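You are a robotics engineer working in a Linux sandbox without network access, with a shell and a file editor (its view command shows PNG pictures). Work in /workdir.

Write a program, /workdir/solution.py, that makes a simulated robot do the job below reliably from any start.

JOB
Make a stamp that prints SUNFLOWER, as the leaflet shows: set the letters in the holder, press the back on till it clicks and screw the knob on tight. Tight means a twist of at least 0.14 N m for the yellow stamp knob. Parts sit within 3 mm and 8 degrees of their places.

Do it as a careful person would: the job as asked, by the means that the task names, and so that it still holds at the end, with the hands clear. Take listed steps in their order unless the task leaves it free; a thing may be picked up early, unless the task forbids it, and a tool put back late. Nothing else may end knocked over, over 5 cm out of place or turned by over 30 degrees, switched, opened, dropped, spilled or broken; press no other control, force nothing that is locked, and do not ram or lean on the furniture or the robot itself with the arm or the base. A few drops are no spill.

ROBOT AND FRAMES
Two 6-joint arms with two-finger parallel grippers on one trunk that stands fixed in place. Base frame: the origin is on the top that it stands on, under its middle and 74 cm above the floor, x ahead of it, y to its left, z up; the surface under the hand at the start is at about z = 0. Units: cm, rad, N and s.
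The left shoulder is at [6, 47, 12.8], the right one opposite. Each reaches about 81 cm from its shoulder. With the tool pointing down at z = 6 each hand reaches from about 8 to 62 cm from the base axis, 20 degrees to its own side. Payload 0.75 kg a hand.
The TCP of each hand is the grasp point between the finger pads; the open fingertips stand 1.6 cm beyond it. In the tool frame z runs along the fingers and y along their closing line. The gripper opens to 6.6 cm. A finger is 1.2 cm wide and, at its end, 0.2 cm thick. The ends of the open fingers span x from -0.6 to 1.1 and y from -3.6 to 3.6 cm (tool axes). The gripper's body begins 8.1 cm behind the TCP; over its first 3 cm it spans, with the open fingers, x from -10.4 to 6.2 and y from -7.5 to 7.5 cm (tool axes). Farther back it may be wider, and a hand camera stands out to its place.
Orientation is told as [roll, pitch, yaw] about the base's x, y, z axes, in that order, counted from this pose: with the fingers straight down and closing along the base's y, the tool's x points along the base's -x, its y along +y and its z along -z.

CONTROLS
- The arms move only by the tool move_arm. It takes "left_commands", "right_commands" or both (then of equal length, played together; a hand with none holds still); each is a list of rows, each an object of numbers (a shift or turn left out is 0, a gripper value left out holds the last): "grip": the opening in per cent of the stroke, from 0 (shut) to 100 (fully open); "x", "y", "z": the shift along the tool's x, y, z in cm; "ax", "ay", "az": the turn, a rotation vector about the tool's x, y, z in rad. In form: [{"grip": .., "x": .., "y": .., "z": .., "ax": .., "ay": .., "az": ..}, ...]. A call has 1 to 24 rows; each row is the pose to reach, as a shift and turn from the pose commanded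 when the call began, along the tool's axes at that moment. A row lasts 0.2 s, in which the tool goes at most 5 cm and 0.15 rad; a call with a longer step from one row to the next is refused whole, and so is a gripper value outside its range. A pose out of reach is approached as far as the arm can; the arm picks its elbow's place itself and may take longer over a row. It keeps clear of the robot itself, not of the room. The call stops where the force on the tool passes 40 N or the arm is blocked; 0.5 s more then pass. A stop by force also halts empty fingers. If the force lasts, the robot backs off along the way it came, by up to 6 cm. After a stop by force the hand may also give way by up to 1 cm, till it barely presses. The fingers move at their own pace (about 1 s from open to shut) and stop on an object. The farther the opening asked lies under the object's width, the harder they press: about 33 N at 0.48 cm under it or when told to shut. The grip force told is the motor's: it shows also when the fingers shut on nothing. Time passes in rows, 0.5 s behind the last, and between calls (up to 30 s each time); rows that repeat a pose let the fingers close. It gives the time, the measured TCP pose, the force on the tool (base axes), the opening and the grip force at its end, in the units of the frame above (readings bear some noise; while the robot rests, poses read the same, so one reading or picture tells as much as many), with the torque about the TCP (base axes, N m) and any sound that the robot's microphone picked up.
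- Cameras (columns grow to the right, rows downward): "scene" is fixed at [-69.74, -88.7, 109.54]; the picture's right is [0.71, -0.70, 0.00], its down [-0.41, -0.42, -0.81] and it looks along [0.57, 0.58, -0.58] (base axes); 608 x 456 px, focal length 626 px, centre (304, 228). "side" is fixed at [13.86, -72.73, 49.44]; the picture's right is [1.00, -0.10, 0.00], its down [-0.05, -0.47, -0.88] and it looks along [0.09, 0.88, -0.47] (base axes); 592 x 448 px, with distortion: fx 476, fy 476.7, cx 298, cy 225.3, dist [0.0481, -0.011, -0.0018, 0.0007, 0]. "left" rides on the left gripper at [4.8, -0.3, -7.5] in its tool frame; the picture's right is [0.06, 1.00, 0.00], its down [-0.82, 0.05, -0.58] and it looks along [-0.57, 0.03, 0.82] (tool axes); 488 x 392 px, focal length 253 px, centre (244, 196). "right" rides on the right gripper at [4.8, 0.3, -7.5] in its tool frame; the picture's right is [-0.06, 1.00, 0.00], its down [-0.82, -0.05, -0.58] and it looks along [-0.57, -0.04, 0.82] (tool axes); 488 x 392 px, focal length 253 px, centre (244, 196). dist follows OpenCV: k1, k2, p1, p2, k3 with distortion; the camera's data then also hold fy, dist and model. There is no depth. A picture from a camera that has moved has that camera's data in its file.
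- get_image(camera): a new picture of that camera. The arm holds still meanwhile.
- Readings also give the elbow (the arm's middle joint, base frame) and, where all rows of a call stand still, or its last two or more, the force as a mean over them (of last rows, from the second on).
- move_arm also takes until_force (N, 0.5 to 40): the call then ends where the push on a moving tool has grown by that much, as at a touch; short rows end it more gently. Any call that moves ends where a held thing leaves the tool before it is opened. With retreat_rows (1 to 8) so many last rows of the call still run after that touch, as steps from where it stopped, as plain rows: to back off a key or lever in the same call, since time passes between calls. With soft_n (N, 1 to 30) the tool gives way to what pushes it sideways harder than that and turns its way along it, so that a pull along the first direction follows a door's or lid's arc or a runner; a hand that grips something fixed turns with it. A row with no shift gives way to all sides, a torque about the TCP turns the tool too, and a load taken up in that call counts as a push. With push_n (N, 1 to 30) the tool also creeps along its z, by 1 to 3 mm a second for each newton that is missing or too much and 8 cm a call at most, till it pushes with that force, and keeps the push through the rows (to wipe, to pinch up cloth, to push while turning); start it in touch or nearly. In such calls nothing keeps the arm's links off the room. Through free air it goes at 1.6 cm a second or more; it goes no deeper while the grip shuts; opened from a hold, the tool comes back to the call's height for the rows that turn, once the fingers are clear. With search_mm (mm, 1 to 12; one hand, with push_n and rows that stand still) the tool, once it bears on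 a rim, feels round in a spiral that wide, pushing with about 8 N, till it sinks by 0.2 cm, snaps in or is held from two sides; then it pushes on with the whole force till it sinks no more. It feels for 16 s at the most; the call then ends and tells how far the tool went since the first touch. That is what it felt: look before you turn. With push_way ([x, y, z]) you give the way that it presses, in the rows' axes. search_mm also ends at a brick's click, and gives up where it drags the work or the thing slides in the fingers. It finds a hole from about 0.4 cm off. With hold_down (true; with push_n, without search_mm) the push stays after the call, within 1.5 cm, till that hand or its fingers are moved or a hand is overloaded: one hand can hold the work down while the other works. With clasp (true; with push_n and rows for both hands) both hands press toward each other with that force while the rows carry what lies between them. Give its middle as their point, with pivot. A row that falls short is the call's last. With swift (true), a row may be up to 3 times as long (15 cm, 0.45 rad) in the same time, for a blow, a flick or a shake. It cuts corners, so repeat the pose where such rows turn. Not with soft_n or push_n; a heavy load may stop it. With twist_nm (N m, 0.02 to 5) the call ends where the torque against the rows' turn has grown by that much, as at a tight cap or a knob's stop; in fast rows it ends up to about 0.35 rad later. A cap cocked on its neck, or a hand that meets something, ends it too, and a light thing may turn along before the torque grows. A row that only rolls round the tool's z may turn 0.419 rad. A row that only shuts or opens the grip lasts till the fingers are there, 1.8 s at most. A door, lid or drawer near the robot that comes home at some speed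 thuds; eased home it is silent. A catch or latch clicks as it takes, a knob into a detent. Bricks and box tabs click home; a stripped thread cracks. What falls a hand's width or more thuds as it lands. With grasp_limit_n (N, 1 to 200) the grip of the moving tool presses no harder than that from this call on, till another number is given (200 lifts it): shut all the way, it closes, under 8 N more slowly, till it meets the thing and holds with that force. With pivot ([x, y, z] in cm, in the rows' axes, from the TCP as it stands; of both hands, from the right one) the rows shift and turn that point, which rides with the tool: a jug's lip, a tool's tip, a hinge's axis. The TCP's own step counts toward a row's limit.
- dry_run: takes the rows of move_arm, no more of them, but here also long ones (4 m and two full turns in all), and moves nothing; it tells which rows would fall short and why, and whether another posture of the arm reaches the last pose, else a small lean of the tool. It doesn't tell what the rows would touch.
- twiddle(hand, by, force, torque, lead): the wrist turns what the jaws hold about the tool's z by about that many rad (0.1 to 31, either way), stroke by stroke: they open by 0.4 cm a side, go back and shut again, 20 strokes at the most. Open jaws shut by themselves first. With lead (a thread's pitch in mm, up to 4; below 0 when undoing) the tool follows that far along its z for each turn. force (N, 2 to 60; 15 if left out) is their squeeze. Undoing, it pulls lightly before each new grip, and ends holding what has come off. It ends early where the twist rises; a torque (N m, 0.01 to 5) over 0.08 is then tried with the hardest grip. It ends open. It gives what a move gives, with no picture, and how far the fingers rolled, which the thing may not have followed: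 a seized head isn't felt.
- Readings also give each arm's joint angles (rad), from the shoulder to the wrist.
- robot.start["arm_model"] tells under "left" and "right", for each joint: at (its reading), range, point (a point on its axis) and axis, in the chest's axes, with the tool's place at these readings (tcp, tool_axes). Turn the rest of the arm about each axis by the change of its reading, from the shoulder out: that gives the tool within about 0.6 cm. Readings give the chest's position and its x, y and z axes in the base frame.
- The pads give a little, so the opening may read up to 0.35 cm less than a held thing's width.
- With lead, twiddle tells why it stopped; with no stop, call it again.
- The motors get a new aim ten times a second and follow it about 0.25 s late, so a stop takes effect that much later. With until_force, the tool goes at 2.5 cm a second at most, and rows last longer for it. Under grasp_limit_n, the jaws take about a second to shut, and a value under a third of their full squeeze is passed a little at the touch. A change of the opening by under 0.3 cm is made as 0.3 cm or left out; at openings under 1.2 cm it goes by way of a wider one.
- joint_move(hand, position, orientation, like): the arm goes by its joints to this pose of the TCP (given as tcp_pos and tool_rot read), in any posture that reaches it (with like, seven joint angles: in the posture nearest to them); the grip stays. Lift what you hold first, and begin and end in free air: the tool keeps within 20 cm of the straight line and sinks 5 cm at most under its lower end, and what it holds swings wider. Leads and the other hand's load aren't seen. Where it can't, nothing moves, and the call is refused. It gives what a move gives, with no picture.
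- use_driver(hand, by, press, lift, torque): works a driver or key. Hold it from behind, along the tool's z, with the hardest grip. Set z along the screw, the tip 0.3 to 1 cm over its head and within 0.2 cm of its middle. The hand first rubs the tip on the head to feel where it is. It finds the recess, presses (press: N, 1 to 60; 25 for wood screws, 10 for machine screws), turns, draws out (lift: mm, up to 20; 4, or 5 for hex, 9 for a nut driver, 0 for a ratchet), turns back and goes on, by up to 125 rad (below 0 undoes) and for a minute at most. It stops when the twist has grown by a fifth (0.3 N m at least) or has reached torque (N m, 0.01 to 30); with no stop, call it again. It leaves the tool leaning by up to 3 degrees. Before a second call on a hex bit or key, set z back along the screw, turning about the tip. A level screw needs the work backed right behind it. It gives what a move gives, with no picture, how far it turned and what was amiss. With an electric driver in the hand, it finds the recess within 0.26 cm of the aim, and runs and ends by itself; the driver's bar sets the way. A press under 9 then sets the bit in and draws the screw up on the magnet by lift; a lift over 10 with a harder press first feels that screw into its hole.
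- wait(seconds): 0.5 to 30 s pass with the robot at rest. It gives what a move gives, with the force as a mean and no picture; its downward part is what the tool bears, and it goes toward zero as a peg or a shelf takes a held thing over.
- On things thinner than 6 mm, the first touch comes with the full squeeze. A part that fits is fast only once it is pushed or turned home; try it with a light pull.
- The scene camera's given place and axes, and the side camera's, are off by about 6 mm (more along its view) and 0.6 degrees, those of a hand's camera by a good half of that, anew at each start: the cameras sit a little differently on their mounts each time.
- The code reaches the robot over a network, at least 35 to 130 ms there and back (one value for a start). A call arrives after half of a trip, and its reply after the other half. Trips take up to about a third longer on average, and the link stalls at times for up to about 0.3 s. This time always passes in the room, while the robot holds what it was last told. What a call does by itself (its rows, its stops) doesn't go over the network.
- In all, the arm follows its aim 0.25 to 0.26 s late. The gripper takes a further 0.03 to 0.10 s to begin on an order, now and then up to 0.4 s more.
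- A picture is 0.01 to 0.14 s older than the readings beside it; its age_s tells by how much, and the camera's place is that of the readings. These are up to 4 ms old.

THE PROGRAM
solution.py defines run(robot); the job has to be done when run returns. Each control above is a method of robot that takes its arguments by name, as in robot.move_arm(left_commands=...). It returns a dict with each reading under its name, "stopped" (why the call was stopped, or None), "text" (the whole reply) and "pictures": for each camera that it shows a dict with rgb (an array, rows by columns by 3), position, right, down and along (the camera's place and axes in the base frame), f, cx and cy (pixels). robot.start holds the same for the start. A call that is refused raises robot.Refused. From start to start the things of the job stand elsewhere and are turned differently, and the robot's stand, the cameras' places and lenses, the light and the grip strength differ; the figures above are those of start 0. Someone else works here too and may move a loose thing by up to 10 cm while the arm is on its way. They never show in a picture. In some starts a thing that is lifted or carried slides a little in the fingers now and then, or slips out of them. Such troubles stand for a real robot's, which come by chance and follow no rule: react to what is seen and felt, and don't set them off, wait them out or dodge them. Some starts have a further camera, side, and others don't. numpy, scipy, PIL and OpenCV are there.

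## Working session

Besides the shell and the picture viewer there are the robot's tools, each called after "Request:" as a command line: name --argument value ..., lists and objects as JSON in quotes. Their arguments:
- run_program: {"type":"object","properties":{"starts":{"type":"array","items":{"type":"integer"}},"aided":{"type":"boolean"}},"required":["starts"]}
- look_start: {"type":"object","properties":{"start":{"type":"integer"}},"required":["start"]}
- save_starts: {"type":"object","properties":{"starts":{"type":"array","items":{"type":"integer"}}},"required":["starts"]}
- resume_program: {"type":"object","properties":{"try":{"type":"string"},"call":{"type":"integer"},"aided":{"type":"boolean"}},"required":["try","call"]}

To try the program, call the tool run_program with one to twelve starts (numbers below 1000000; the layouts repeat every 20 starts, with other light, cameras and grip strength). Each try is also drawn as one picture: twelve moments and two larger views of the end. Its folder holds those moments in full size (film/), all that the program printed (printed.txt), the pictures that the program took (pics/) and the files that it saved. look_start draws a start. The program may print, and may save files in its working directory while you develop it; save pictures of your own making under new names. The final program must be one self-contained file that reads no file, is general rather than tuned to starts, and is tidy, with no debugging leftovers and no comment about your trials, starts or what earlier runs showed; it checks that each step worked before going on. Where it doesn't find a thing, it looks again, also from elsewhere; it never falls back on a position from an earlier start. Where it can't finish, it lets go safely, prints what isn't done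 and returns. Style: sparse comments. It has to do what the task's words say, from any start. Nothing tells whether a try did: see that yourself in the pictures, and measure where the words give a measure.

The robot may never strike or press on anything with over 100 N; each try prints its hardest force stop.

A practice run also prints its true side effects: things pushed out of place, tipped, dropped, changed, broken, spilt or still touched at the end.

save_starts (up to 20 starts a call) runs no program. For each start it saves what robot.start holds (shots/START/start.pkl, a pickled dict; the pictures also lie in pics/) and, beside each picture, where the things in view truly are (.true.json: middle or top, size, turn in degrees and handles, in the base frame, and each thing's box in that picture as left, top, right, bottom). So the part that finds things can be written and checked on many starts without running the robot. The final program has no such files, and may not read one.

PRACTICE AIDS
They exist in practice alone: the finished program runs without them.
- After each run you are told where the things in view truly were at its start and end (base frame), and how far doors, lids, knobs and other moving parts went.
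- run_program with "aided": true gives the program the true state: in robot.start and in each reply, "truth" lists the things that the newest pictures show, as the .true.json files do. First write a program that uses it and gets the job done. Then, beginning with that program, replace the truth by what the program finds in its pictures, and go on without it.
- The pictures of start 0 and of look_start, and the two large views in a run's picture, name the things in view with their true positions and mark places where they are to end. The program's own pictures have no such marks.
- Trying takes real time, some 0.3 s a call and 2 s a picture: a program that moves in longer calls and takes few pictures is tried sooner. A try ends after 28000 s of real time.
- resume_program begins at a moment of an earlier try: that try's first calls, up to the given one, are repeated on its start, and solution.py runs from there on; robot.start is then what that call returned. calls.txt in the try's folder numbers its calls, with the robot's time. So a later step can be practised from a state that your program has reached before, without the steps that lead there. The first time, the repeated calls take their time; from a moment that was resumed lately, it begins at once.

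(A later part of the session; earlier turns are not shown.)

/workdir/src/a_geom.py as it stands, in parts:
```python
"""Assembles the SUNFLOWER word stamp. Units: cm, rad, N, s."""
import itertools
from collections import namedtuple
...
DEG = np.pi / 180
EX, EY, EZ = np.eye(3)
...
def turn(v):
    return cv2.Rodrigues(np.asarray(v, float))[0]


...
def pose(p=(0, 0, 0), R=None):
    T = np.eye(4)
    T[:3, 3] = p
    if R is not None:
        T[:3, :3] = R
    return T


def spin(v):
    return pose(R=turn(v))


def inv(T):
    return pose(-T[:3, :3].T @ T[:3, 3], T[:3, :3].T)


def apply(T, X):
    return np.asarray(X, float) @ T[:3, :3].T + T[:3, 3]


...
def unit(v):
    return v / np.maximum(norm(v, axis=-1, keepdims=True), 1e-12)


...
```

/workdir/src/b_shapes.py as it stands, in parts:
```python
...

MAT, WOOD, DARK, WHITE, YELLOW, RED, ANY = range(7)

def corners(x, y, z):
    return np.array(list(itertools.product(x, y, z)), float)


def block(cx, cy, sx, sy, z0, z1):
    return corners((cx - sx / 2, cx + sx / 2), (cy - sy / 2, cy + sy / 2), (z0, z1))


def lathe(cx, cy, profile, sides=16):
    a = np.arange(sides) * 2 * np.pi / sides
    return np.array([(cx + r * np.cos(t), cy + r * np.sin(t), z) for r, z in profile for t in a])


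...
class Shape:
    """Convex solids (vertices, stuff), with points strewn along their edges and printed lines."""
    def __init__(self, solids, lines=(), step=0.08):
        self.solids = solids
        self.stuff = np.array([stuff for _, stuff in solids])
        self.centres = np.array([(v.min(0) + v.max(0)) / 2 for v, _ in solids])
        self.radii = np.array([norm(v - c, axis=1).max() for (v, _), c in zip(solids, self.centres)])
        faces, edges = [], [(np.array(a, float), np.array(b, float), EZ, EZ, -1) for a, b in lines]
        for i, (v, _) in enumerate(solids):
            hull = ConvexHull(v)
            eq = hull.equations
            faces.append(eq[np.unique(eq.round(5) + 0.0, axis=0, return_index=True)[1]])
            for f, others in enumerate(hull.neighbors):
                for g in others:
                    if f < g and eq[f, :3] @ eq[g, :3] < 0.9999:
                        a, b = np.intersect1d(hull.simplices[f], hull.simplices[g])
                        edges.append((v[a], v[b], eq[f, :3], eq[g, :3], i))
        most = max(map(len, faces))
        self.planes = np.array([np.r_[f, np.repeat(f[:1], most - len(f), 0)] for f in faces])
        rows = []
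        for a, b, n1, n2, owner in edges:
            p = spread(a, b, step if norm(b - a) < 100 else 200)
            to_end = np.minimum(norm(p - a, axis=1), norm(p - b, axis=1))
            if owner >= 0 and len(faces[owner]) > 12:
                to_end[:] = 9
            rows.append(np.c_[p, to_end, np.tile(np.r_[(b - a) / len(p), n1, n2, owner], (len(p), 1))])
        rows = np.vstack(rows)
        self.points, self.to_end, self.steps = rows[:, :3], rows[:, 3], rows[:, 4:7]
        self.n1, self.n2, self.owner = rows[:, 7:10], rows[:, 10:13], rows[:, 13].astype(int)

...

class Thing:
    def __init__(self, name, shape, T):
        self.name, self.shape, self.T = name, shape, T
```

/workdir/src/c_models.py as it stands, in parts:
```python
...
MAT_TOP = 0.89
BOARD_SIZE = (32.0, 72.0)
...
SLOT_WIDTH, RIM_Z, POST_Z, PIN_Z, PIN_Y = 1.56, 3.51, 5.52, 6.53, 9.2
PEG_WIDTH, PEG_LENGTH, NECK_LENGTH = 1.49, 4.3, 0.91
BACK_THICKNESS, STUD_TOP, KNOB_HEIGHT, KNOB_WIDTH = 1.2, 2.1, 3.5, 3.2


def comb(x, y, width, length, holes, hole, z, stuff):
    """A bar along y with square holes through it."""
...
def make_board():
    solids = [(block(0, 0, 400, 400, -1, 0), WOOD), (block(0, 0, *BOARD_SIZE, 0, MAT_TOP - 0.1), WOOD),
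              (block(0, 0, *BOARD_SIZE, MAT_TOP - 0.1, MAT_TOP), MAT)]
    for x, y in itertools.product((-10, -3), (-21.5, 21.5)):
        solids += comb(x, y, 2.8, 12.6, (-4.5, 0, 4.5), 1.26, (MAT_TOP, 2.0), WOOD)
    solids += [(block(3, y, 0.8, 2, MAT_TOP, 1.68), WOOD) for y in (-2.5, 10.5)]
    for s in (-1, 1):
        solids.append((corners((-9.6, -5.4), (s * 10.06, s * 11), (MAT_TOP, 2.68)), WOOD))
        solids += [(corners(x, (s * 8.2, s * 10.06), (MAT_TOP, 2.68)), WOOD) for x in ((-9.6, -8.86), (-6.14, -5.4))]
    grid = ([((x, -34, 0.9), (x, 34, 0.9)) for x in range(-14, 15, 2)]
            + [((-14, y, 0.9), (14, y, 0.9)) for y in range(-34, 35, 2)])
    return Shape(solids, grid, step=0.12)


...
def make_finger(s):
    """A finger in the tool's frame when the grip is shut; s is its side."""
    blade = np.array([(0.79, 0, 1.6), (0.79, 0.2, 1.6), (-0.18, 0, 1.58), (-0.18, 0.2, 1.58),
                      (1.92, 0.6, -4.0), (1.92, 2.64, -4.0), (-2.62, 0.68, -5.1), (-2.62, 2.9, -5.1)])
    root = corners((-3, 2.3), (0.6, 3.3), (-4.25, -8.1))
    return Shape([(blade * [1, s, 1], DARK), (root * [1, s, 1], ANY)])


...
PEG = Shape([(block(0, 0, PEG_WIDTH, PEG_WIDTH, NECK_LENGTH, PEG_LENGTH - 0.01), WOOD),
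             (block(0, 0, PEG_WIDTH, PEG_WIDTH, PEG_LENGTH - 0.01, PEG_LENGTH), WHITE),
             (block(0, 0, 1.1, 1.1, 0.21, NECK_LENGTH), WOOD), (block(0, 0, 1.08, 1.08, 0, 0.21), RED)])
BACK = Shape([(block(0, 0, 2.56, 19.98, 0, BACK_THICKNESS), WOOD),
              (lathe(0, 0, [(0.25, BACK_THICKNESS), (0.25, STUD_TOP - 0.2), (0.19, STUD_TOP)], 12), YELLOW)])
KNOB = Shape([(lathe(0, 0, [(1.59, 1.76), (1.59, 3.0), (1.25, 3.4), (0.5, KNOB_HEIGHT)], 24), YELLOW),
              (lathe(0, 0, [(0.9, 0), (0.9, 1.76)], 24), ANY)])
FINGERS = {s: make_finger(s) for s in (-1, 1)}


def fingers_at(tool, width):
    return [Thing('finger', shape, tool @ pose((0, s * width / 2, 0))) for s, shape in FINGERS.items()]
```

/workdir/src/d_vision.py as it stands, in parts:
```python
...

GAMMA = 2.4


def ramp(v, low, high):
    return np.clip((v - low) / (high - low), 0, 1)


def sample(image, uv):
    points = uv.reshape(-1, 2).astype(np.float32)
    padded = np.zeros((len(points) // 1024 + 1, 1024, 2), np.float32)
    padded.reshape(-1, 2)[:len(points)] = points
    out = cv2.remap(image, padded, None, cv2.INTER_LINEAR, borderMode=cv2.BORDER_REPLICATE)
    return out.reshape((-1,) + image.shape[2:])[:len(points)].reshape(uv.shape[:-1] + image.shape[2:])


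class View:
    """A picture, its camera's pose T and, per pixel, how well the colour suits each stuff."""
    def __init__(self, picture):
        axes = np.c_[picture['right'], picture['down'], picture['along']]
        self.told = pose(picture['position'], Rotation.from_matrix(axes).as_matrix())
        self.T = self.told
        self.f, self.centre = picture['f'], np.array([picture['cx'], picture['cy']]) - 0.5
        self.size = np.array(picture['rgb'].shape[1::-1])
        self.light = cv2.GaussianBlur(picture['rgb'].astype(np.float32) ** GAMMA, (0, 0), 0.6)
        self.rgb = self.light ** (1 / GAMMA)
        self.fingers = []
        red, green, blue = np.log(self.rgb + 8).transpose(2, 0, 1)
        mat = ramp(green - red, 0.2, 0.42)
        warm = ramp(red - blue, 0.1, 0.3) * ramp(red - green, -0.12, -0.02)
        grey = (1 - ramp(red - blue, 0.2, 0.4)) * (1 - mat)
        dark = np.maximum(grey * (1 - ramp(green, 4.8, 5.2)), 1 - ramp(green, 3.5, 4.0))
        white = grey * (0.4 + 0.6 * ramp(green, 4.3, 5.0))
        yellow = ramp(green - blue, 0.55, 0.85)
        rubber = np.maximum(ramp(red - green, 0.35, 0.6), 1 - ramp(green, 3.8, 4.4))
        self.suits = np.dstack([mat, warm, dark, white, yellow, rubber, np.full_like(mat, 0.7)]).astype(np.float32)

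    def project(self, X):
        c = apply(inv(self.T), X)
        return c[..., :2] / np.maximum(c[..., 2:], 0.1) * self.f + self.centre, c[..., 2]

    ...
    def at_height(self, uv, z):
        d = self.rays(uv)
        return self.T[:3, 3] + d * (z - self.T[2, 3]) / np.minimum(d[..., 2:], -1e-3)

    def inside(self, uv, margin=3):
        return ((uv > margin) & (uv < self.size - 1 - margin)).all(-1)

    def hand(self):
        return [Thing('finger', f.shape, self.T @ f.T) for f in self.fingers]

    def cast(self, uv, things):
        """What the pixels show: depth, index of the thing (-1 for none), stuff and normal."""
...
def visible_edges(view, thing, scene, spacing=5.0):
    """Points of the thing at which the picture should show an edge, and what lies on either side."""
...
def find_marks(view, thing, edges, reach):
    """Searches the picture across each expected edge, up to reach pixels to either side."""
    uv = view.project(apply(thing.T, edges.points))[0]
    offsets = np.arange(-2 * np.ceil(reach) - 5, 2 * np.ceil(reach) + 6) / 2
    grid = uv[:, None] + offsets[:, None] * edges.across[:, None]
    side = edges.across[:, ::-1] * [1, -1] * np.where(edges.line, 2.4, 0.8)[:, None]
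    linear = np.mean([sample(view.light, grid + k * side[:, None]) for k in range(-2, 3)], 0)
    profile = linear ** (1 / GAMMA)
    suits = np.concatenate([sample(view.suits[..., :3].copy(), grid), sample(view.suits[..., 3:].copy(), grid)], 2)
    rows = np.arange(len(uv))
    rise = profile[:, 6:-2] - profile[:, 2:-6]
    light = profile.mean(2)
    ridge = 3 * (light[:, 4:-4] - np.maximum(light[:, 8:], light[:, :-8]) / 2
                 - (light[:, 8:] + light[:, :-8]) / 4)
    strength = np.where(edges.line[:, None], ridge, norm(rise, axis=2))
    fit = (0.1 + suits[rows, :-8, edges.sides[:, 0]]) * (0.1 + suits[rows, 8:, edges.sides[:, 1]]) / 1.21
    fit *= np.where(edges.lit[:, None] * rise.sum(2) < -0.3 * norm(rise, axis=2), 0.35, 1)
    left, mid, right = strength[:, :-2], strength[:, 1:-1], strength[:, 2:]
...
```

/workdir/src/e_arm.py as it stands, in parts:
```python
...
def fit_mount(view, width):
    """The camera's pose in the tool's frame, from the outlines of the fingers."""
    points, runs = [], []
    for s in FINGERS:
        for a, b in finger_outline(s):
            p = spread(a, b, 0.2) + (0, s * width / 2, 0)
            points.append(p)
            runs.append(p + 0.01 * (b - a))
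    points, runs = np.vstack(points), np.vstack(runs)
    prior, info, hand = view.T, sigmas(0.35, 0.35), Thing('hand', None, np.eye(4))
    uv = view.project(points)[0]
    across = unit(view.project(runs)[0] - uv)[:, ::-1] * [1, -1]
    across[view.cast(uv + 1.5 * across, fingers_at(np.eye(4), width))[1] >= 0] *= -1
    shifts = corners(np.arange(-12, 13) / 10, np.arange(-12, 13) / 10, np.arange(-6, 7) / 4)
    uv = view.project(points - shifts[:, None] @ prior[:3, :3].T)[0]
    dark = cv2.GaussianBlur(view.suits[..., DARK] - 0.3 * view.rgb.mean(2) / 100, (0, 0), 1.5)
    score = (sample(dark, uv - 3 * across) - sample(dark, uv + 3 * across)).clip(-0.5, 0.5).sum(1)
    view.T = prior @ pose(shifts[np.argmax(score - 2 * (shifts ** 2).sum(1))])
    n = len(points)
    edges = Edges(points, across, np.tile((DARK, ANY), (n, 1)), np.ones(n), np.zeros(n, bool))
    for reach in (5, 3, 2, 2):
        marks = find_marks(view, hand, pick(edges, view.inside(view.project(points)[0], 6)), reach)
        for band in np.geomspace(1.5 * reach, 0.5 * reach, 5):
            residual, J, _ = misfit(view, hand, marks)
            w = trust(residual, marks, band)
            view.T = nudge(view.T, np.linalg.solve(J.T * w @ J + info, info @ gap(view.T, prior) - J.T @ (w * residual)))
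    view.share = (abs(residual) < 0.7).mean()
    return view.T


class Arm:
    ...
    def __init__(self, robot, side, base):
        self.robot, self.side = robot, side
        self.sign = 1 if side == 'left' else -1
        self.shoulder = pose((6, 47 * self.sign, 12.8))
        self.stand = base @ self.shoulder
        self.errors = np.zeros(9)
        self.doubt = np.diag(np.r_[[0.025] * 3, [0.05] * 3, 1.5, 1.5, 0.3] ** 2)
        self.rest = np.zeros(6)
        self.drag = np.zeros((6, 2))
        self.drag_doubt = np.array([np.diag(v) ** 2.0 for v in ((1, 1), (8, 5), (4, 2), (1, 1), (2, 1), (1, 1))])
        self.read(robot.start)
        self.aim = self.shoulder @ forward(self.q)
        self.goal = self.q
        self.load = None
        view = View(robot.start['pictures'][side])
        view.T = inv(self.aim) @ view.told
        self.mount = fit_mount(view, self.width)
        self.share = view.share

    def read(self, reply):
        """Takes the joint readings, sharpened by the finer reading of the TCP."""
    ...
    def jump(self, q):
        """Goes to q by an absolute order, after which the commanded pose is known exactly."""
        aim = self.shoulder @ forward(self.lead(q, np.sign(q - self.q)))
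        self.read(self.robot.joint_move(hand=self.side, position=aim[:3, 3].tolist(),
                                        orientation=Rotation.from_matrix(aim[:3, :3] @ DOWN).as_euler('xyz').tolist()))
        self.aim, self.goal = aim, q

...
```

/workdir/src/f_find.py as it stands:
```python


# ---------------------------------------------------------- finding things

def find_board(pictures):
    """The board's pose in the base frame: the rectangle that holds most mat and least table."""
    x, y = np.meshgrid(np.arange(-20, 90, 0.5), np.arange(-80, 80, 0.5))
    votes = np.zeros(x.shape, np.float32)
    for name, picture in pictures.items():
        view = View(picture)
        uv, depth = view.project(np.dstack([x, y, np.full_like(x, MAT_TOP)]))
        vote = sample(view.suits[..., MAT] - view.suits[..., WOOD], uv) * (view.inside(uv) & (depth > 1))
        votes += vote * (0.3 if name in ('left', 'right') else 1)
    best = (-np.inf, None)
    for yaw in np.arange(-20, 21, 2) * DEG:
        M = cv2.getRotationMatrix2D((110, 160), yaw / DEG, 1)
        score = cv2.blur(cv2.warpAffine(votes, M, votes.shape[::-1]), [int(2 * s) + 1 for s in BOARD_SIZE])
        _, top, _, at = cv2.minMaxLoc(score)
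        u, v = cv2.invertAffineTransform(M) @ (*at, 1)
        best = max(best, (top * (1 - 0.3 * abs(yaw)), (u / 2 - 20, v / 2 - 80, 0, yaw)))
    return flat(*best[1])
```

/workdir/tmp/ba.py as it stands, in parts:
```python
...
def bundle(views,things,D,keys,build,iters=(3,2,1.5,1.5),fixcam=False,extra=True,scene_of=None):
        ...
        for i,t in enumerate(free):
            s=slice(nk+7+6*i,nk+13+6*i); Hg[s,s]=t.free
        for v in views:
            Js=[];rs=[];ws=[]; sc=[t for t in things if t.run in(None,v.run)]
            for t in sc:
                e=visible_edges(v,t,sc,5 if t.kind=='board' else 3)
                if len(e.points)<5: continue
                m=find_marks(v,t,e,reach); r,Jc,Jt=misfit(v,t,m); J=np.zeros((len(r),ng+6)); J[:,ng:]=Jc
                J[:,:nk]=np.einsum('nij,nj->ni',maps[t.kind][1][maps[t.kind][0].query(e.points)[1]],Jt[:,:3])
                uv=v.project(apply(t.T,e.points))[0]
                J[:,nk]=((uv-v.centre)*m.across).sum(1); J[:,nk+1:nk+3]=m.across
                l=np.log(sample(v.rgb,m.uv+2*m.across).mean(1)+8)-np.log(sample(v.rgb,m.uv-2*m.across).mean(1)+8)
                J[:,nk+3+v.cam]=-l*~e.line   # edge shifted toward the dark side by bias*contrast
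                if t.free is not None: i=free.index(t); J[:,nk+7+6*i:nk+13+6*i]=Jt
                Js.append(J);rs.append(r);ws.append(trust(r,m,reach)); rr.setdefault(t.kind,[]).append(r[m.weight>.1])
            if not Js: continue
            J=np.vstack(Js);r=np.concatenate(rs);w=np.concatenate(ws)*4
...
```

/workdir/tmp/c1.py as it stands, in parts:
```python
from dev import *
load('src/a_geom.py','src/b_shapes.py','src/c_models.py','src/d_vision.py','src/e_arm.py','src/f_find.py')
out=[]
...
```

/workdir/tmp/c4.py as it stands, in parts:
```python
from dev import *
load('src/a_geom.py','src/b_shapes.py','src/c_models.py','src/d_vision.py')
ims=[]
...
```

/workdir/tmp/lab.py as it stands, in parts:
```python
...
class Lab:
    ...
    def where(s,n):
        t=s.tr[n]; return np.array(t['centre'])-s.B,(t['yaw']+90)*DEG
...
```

View /workdir/tmp/a.png

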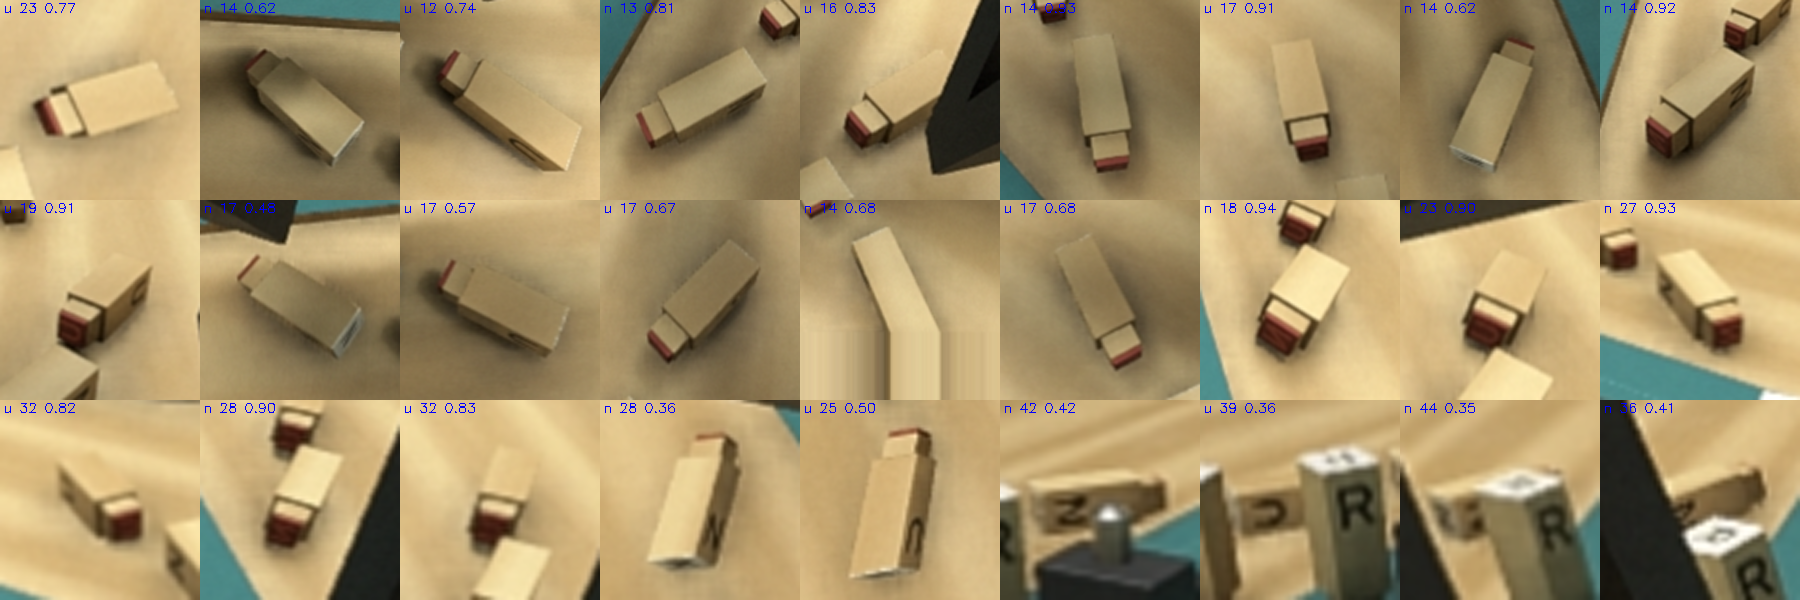

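```bash
cd /workdir; python - <<'E'
s=open('src/b_shapes.py').read()
s=s.replace("MAT, WOOD, DARK, WHITE, YELLOW, RED, ANY = range(7)","MAT, WOOD, DARK, WHITE, YELLOW, RED, BROWN, ANY = range(8)")
s=s.replace("""        self.stuff = np.array([stuff for _, stuff in solids])
""","""        self.stuff = np.array([stuff for _, stuff in solids])
        self.vertices = np.vstack([v for v, _ in solids])
        self.middle = (self.vertices.min(0) + self.vertices.max(0)) / 2
        self.radius = norm(self.vertices - self.middle, axis=1).max()
""")
s=s[:s.index("class Thing:")]+'''class Thing:
    """A shape at the pose T. A resting one is known to stand or lie flat on its support."""

    def __init__(self, shape, T, resting=True):
        self.shape, self.T, self.resting = shape, T, resting
        self.doubt = np.zeros((6, 6))
        self.ink = np.zeros((len(GLYPHS), 4))
        self.share = 0.0

    def middle(self):
        return apply(self.T, self.shape.middle)

    def drift(self, shift, angle):
        """Covariance of a nudge that leaves the thing on its support."""
        R = np.kron(np.eye(2), self.T[:3, :3])
        held = 0.03 if self.resting else 0.5
        return R.T @ np.diag(np.r_[shift, shift, held * shift, np.array([held, held, 1]) * angle * DEG] ** 2) @ R

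    def reading(self):
        """The peg's letter, and by how much the letter and its way round beat the next best."""
        best = self.ink.max(1).argmax()
        return (list(GLYPHS)[best], self.ink[best, 0] - np.delete(self.ink, best, 0).max(),
                self.ink[best, 0] - self.ink[best, 1:].max())
'''
open('src/b_shapes.py','w').write(s)
s=open('src/c_models.py').read()
s=s.replace("""BACK_THICKNESS, STUD_TOP, KNOB_HEIGHT, KNOB_WIDTH = 1.2, 2.1, 3.5, 3.2
""","""BACK_WIDTH, BACK_THICKNESS, STUD_TOP, KNOB_HEIGHT, KNOB_WIDTH = 2.56, 1.2, 2.1, 3.5, 3.18
RACKS = list(itertools.product((-10, -3), (-21.5, 21.5)))
RACK_HOLES, RACK_Z, REST_Z, SEATED_Z = (-4.5, 0, 4.5), 2.0, 1.68, 1.2


def arc(x, y, rx, ry, start, end):
    return [(x + rx * np.cos(a), y + ry * np.sin(a)) for a in np.linspace(start, end, 16) * DEG]


GLYPHS = {
    'S': [arc(0, 0.52, 0.8, 0.52, 15, 265) + arc(0, -0.52, 0.87, 0.53, 85, -170)],
    'U': [[(-0.82, 1.05)] + arc(0, -0.3, 0.82, 0.75, 180, 360) + [(0.82, 1.05)]],
    'N': [[(-0.82, -1.05), (-0.82, 1.05), (-0.7, 1.05), (0.7, -1.05), (0.82, -1.05), (0.82, 1.05)]],
    'F': [[(-0.6, -1.05), (-0.6, 1), (0.85, 1)], [(-0.6, -0.1), (0.8, -0.1)]],
    'L': [[(-0.6, 1.05), (-0.6, -1), (0.85, -1)]],
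    'O': [arc(0, 0, 1, 1.05, 0, 180) + arc(0, 0, 1, 1.05, 180, 360)],
    'W': [[(-1.38, 1.05), (-0.75, -1.05), (0, 1), (0.75, -1.05), (1.38, 1.05)]],
    'E': [[(0.8, 1), (-0.72, 1), (-0.72, -1), (0.85, -1)], [(-0.72, 0), (0.7, 0)]],
    'R': [[(-0.85, -1.05), (-0.85, 1)] + arc(0.2, 0.44, 0.62, 0.56, 90, -90) + [(-0.85, -0.12)],
          [(0.2, -0.15), (0.88, -1.05)]],
    'A': [[(-0.92, -1.05), (-0.08, 1.03), (0.08, 1.03), (0.92, -1.05)], [(-0.6, -0.42), (0.6, -0.42)]],
    'D': [[(-0.82, -1), (-0.82, 1)] + arc(0, 0, 0.92, 1, 90, -90) + [(-0.82, -1)]],
    'Y': [[(-0.82, 1.05), (0, -0.15), (0.82, 1.05)], [(0, -0.15), (0, -1.05)]],
}
""")
s=s.replace("""    for x, y in itertools.product((-10, -3), (-21.5, 21.5)):
        solids += comb(x, y, 2.8, 12.6, (-4.5, 0, 4.5), 1.26, (MAT_TOP, 2.0), WOOD)
    solids += [(block(3, y, 0.8, 2, MAT_TOP, 1.68), WOOD)""","""    for x, y in RACKS:
        solids += comb(x, y, 2.8, 12.6, RACK_HOLES, 1.26, (MAT_TOP, RACK_Z), BROWN)
    solids += [(block(3, y, 0.8, 2, MAT_TOP, REST_Z), WOOD)""")
s=s.replace("block(0, 0, 2.56, 19.98, 0, BACK_THICKNESS), WOOD)","block(0, 0, BACK_WIDTH, 19.98, 0, BACK_THICKNESS), BROWN)")
s=s.replace("""FINGERS = {s: make_finger(s) for s in (-1, 1)}
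""","""FINGERS = {s: make_finger(s) for s in (-1, 1)}
PALM = Shape([(corners(*box), DARK) for box in (
    ((-2.6, 2.6), (-7.5, 7.5), (-11.5, -8.1)), ((2.6, 6.2), (-1.5, 1.5), (-10, -6.8)),
    ((-11, -2.6), (-2.6, 2.6), (-14, -8.6)), ((-3.5, 3.5), (-3.5, 3.5), (-24, -11.5)))], step=1.5)
LEAFLET = Shape([(np.vstack([corners((17.1, 37), (-21.5, 21.5), [0]), corners([32.4], (-21.5, 21.5), [27])]), ANY)], step=9)
TRUNK = Shape([(lathe(0, 0, [(5.6, 0), (5.6, 5.5), (4, 11)]), ANY),
               (np.vstack([lathe(-1.3, 0, [(2.2, 10)]), lathe(-17, 0, [(2.2, 60)])]), ANY)], step=9)
""")
s=s.replace("Thing('finger', shape,","Thing(shape,")
s+='''

def ground(p):
    return MAT_TOP * (abs(p[..., :2]) < np.array(BOARD_SIZE) / 2).all(-1)


def in_rack(p):
    holes = np.array([(x, y + dy) for x, y in RACKS for dy in RACK_HOLES])
    return norm(p[..., None, :2] - holes, axis=-1).min(-1) < 0.5
'''
open('src/c_models.py','w').write(s)
s=open('src/d_vision.py').read()
a=s.index("        red, green, blue = np.log"); b=s.index("    def project(")
s=s[:a]+'''        colour = np.log(self.rgb + 8)
        teal = colour[::3, ::3][colour[::3, ::3, 1] - colour[::3, ::3, 0] > 0.35]
        if len(teal) > 500:
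            colour -= np.clip(np.median(teal - teal[:, 1:2], 0) - MAT_HUE, -0.07, 0.07) * 0.7
        self.colour = colour
        red, green, blue = colour.transpose(2, 0, 1)
        mat = ramp(green - red, 0.2, 0.42)
        warm = ramp(red - blue, 0.1, 0.3) * ramp(red - green, -0.12, -0.02)
        grey = (1 - ramp(red - blue, 0.2, 0.4)) * (1 - mat)
        dark = np.maximum(grey * (1 - ramp(green, 4.8, 5.2)), 1 - ramp(green, 3.5, 4.0))
        white = grey * (0.4 + 0.6 * ramp(green, 4.3, 5.0))
        yellow = ramp(green - blue, 0.55, 0.85)
        rubber = np.maximum(ramp(red - green, 0.3, 0.55), 0.7 * (1 - mat) * (1 - ramp(green, 3.8, 4.4)))
        brown = warm * (0.3 + 0.7 * ramp(red - green - 0.4 * (red - blue), -0.02, 0.04))
        self.suits = np.dstack([mat, warm, dark, white, yellow, rubber, brown, np.full_like(mat, 0.7)])

    def suit(self, uv):
        return np.concatenate([sample(self.suits[..., k:k + 4].copy(), uv) for k in (0, 4)], -1)

'''+s[b:]
s=s.replace("GAMMA = 2.4\n","GAMMA = 2.4\nMAT_HUE = np.array([-0.54, 0, 0.03], np.float32)\n")
s=s.replace("    suits = np.concatenate([sample(view.suits[..., :3].copy(), grid), sample(view.suits[..., 3:].copy(), grid)], 2)\n","    suits = view.suit(grid)\n")
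s=s.replace("""        self.suits = np.dstack([mat, warm, dark, white, yellow, rubber, brown, np.full_like(mat, 0.7)])

    def suit(self, uv):
        return np.concatenate([sample(self.suits[..., k:k + 4].copy(), uv) for k in (0, 4)], -1)
""","""        self.halves = np.dstack([mat, warm, dark, white]), np.dstack([yellow, rubber, brown, np.full_like(mat, 0.7)])
        self.suits = np.dstack(self.halves)

    def suit(self, uv):
        return np.concatenate([sample(half, uv) for half in self.halves], -1)
""")
s=s.replace("Thing('finger', f.shape,","Thing(f.shape,")
open('src/d_vision.py','w').write(s)
s=open('src/e_arm.py').read()
s=s.replace("Thing('hand', None, np.eye(4))","Thing(None, np.eye(4))").replace("    view.share = (abs(residual) < 0.7).mean()\n","").replace("        self.share = view.share\n","")
open('src/e_arm.py','w').write(s)
E
cat >> src/f_find.py <<'E'


def draw_glyph(strokes):
    image = np.zeros((200, 200), np.uint8)
    cv2.polylines(image, [np.int32(np.array(s) * [40, -40] + 100) for s in strokes], False, 255, 16)
    return cv2.resize(image, (50, 50), interpolation=cv2.INTER_AREA) / 255


INK = np.array([draw_glyph(strokes) for strokes in GLYPHS.values()])
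# Each printed face: its middle, right and up in the peg's frame, and half the letter's height.
PRINTS = (((0, 0, PEG_LENGTH), -EY, EX, 0.325), ((-PEG_WIDTH / 2, 0, 3.3), -EY, EZ, 0.41))


def read_peg(view, peg, scene):
    """Weighs each letter and quarter turn by the label and the side print, and turns the peg's frame to the best."""
    spots = corners(np.linspace(-1.75, 1.75, 15), np.linspace(-1.6, 1.6, 13), [0])[:, :2]
    things = [peg] + [t for t in scene if t is not peg] + view.hand()
    for quarter, (middle, right, up, size) in itertools.product(range(4), PRINTS):
        face = peg.T @ spin(quarter * np.pi / 2 * EZ) @ pose(middle, np.c_[right, up, np.cross(right, up)])
        eye = apply(inv(face), view.T[:3, 3])
        pixels = (view.f / norm(eye)) ** 2 * eye[2] / norm(eye)
        if eye[2] < 0.3 * norm(eye) or pixels < 25:
            continue
        inner = spots[abs(spots[:, 0]) * size < 0.6]
        uv, depth = view.project(apply(face, np.c_[inner * size, 0 * inner[:, 0]]))
        seen, which, _, _ = view.cast(uv, things)
        clear = view.inside(uv) & (which == 0) & (abs(seen - depth) < 0.1)
        if clear.mean() < 0.7:
            continue
        rays = view.rays(uv[clear, None] + 1.1 * corners((-1, 0, 1), (-1, 0, 1), [0])[:, :2]) @ face[:3, :3]
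        at = (eye - rays * eye[2] / rays[..., 2:])[..., :2] / size
        column, row = np.clip(at * [10, -10] + 25, 0, 49).astype(int).transpose(2, 0, 1)
        drawn = np.log(1 - 0.93 * INK[:, row, column].mean(2)) / GAMMA
        trend = np.linalg.qr(np.c_[inner[clear], np.ones(clear.sum())])[0]
        shade = sample(view.colour, uv[clear]).mean(1)
        shade, drawn = shade - trend @ (trend.T @ shade), drawn - drawn @ trend @ trend.T
        depth = np.clip(drawn @ shade / (drawn ** 2).sum(1), 0.6, 1.6)
        left = ((shade - depth[:, None] * drawn) ** 2).mean(1)
        peg.ink[:, quarter] += min(pixels / 10, 12) * np.log(((shade ** 2).mean() + 0.002) / (left + 0.002))
    quarter = peg.ink.max(0).argmax()
    R = turn(quarter * np.pi / 2 * EZ)
    peg.T, peg.ink = peg.T @ pose(R=R), np.roll(peg.ink, -quarter, 1)
    peg.doubt = np.kron(np.eye(2), R).T @ peg.doubt @ np.kron(np.eye(2), R)


SIDES = unit(np.array([(np.cos(2.39996 * i), np.sin(2.39996 * i), z / np.sqrt(1 - z * z))
                       for i, z in enumerate(np.linspace(-0.993, 0.993, 140))]))


@functools.cache
def probes(shape):
    """For each side that the shape may be seen from: points on its edges and faces, with weights."""
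    thing, rng, rows = Thing(shape, np.eye(4)), np.random.default_rng(0), []
    view = View({'rgb': np.zeros((4, 4, 3)), 'position': 0 * EZ, 'right': EX, 'down': EY, 'along': EZ,
                 'f': 700, 'cx': 200, 'cy': 200})
    view.size = np.array([400, 400])
    for side in SIDES:
        right = unit(np.cross(side, EZ))
        view.T = pose(shape.middle + 40 * side, np.c_[right, np.cross(-side, right), -side])
        edges = visible_edges(view, thing, [], 2.0)
        chosen = np.linspace(0, len(edges.points) - 1, 40).astype(int)
        uv = rng.uniform(-1, 1, (1500, 2)) * shape.radius * 18 + 200
        depth, which, stuff, _ = view.cast(uv, [thing])
        count = np.bincount(stuff[which == 0], minlength=ANY + 1) * (np.arange(ANY + 1) != ANY)
        chance = np.cumsum(((which == 0) / np.sqrt(np.maximum(count, 1))[stuff])[np.argsort(stuff)])
        faces = np.argsort(stuff)[np.searchsorted(chance, (np.arange(20) + 0.5) / 20 * chance[-1])]
        rows.append((np.r_[edges.points[chosen], view.T[:3, 3] + view.rays(uv[faces]) * depth[faces, None]],
                     edges.across[chosen] @ view.T[:3, :2].T, stuff[faces], len(edges.points)))
    points, across, stuff, length = map(np.array, zip(*rows))
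    return points, across, stuff, np.sqrt(length / length.max())


@functools.lru_cache(1)
def contours(view):
    """Per pixel: the structure tensor of the colours, and whether the fingers leave it free."""
    gx, gy = (cv2.Sobel(view.colour, cv2.CV_32F, *d) / 8 for d in ((1, 0), (0, 1)))
    tensor = cv2.GaussianBlur(np.dstack([(gx * gx).mean(2), (gx * gy).mean(2), (gy * gy).mean(2)]), (0, 0), 0.9)
    free = np.zeros(tensor.shape[:2], np.float32)
    free[2:-2, 2:-2] = 1
    for finger in view.hand():
        for vertices, _ in finger.shape.solids:
            uv = view.project(apply(finger.T, vertices))[0]
            cv2.fillConvexPoly(free, cv2.convexHull(np.int32(uv.clip(-9999, 9999))), 0)
    return np.dstack([tensor, cv2.erode(free, np.ones((3, 3)))])


def rate(view, shape, poses):
    """How well the picture shows the shape at each of the poses."""
    points, across, stuff, weight = probes(shape)
    D = inv(view.T) @ poses
    R = D[:, :3, :3]
    side = ((-np.einsum('nji,nj->ni', R, D[:, :3, 3]) - shape.middle) @ SIDES.T).argmax(1)
    c = points[side] @ R.transpose(0, 2, 1) + D[:, None, :3, 3]
    rays = c[..., :2] / np.maximum(c[..., 2:], 0.1)
    uv = (rays * view.f + view.centre).clip(-9, 999)
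    xx, xy, yy, free = sample(contours(view), uv).transpose(2, 0, 1)
    n = unit((across[side] @ R.transpose(0, 2, 1))[..., :2])
    over = (xx[:, :40] * n[..., 0] ** 2 + 2 * xy[:, :40] * n[..., 0] * n[..., 1] + yy[:, :40] * n[..., 1] ** 2).clip(0)
    strength = (np.sqrt(over) - np.sqrt(((xx + yy)[:, :40] - over).clip(0))).clip(0)
    suit = np.take_along_axis(view.suit(uv[:, 40:]), stuff[side][..., None], 2)[..., 0]
    return (np.c_[strength / (strength + 0.025) - 0.25, suit - 0.65] * free).sum(1) * weight[side]


def hunt(view, shape, poses, shake, rounds=(1, 0.6, 0.35)):
    """The best pose that comes of rating the given ones and shaking the best of them."""
    for scale in rounds:
        best = poses[np.argsort(-rate(view, shape, poses))[:25]]
        poses = np.r_[best, shake(np.repeat(best, 24, 0), scale)]
    return poses[rate(view, shape, poses).argmax()]


def turns(vectors):
    T = np.tile(np.eye(4), (len(vectors), 1, 1))
    T[:, :3, :3] = Rotation.from_rotvec(vectors).as_matrix()
    return T


def guess_pose(view, shape, uv, anchor, stance, rng):
    """Hunts for the shape with the anchor (a middle and a spread) at the pixel, in a stance or in any (None)."""
    eye, n = view.T[:3, 3], 1200 if stance is not None and shape is not BACK else 5000
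    rough = np.zeros(3) if stance is not None else np.ones(3)

    def lowest(poses):
        corner = shape.vertices[(poses[:, 2, :3] @ shape.vertices.T).argmin(1)]
        return np.einsum('nij,nj->ni', poses[:, :3, :3], corner) + poses[:, :3, 3]

    def lower(poses, level):
        ray = poses[:, :3, :3] @ shape.middle + poses[:, :3, 3] - eye
        poses[:, :3, 3] += ray * ((level - lowest(poses)[:, 2]) / np.minimum(ray[:, 2], -1))[:, None]
        return poses

    def supported(poses):
        middle, low = poses[:, :3, :3] @ shape.middle + poses[:, :3, 3], lowest(poses)
        if stance is None:
            return poses[low[:, 2] > ground(low) - 0.01]
        racked = in_rack(middle) & (shape is PEG) & (poses[:, 2, 2] > 0.9)
        return poses[abs(low[:, 2] - np.where(racked, RACK_Z - NECK_LENGTH, ground(middle))) < 0.01]

    def shake(poses, scale):
        level, middle = lowest(poses)[:, 2], poses[:, :3, :3] @ shape.middle + poses[:, :3, 3]
        angles = rng.normal(size=(len(poses), 3)) * scale * 0.3 / shape.radius * np.maximum(rough, EZ)
        moved = turns(angles) @ poses
        moved[:, :3, 3] = middle + rng.normal(size=middle.shape) * 0.15 * scale - moved[:, :3, :3] @ shape.middle
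        return supported(lower(moved, level))

    level = rng.choice([0, MAT_TOP] + [RACK_Z - NECK_LENGTH] * (shape is PEG), n)
    poses = turns(rng.uniform(0, 2 * np.pi, (n, 1)) * EZ)
    if stance is not None:
        poses = poses @ spin(stance * EY)
    elif shape is BACK:
        poses = poses @ turns(rng.normal(size=(n, 3)) * (0.06, 0.2, 0))
    else:
        rolls = rng.normal(size=(n, 1)) * rng.choice([0.03, 0.4], (n, 1))
        poses = poses @ turns(rng.uniform(0, 2.3, (n, 1)) * EY) @ turns(rolls * EZ)
    if stance is None:
        level = np.where(rng.random(n) < 0.7, level, rng.choice([REST_Z, RACK_Z, RIM_Z, POST_Z], n))
    held = np.einsum('nij,nj->ni', poses[:, :3, :3], anchor[0] + rng.uniform(-1, 1, (n, 3)) * anchor[1])
    height = level + held[:, 2] - lowest(poses)[:, 2]
    poses[:, :3, 3] = view.at_height(uv, height[:, None]) - held
    poses = supported(poses)
    return hunt(view, shape, poses, shake, (1, 0.6, 0.35) if stance is not None else (1.5, 1, 1, 0.6, 0.6, 0.35)) if len(poses) else None


def blobs(view, mask, height, least, most):
    """Middles of the mask's patches whose area, seen at that height, lies between least and most."""
    _, _, stats, middles = cv2.connectedComponentsWithStats(np.uint8(mask & (contours(view)[..., 3] > 0)))
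    far = norm(view.at_height(middles[1:], height) - view.T[:3, 3], axis=1)
    area = stats[1:, cv2.CC_STAT_AREA] * (far / view.f) ** 2
    return middles[1:][(area > least) & (area < most) & (stats[1:, cv2.CC_STAT_AREA] > 2)]


def seeds(view, rng):
    """Pixels at which a part may show: the pixel, the part's shape, the stuff seen, its anchor and its stances."""
    red, green, blue = view.colour.transpose(2, 0, 1)
    white = cv2.morphologyEx(np.uint8((abs(red - blue) < 0.19) & (abs(red - green) < 0.11) & (green > 4.75)),
                             cv2.MORPH_CLOSE, np.ones((3, 3))) > 0
    for uv in blobs(view, white, 5, 0.5, 4):
        yield uv, PEG, WHITE, ((0, 0, PEG_LENGTH), (0.25, 0.25, 0)), (0, np.pi / 2)
    for uv in blobs(view, green - blue > 0.75, 3.5, 2, 20):
        yield uv, KNOB, YELLOW, ((0, 0, 2.6), (0.6, 0.6, 0.6)), (0, np.pi / 2, np.pi)
    rows, columns = np.nonzero(cv2.erode(np.uint8(view.suits[..., BROWN] > 0.8), np.ones((7, 7))))
    for i in rng.permutation(len(rows))[:25]:
        yield np.array([columns[i], rows[i]], float), BACK, BROWN, ((0, 0, BACK_THICKNESS), (1, 9.5, 0)), (0,)
    redness = red - green
    for uv in blobs(view, (redness > 0.3) & (redness > cv2.blur(redness, (13, 13)) + 0.12), 1.5, 0.04, 2):
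        yield uv, PEG, RED, ((0, 0, 0.1), (0.5, 0.5, 0.1)), (np.pi / 2, 0)
E
sed -i 's/^import itertools$/import functools\nimport itertools/' src/a_geom.py
```

```text
(no output)
```

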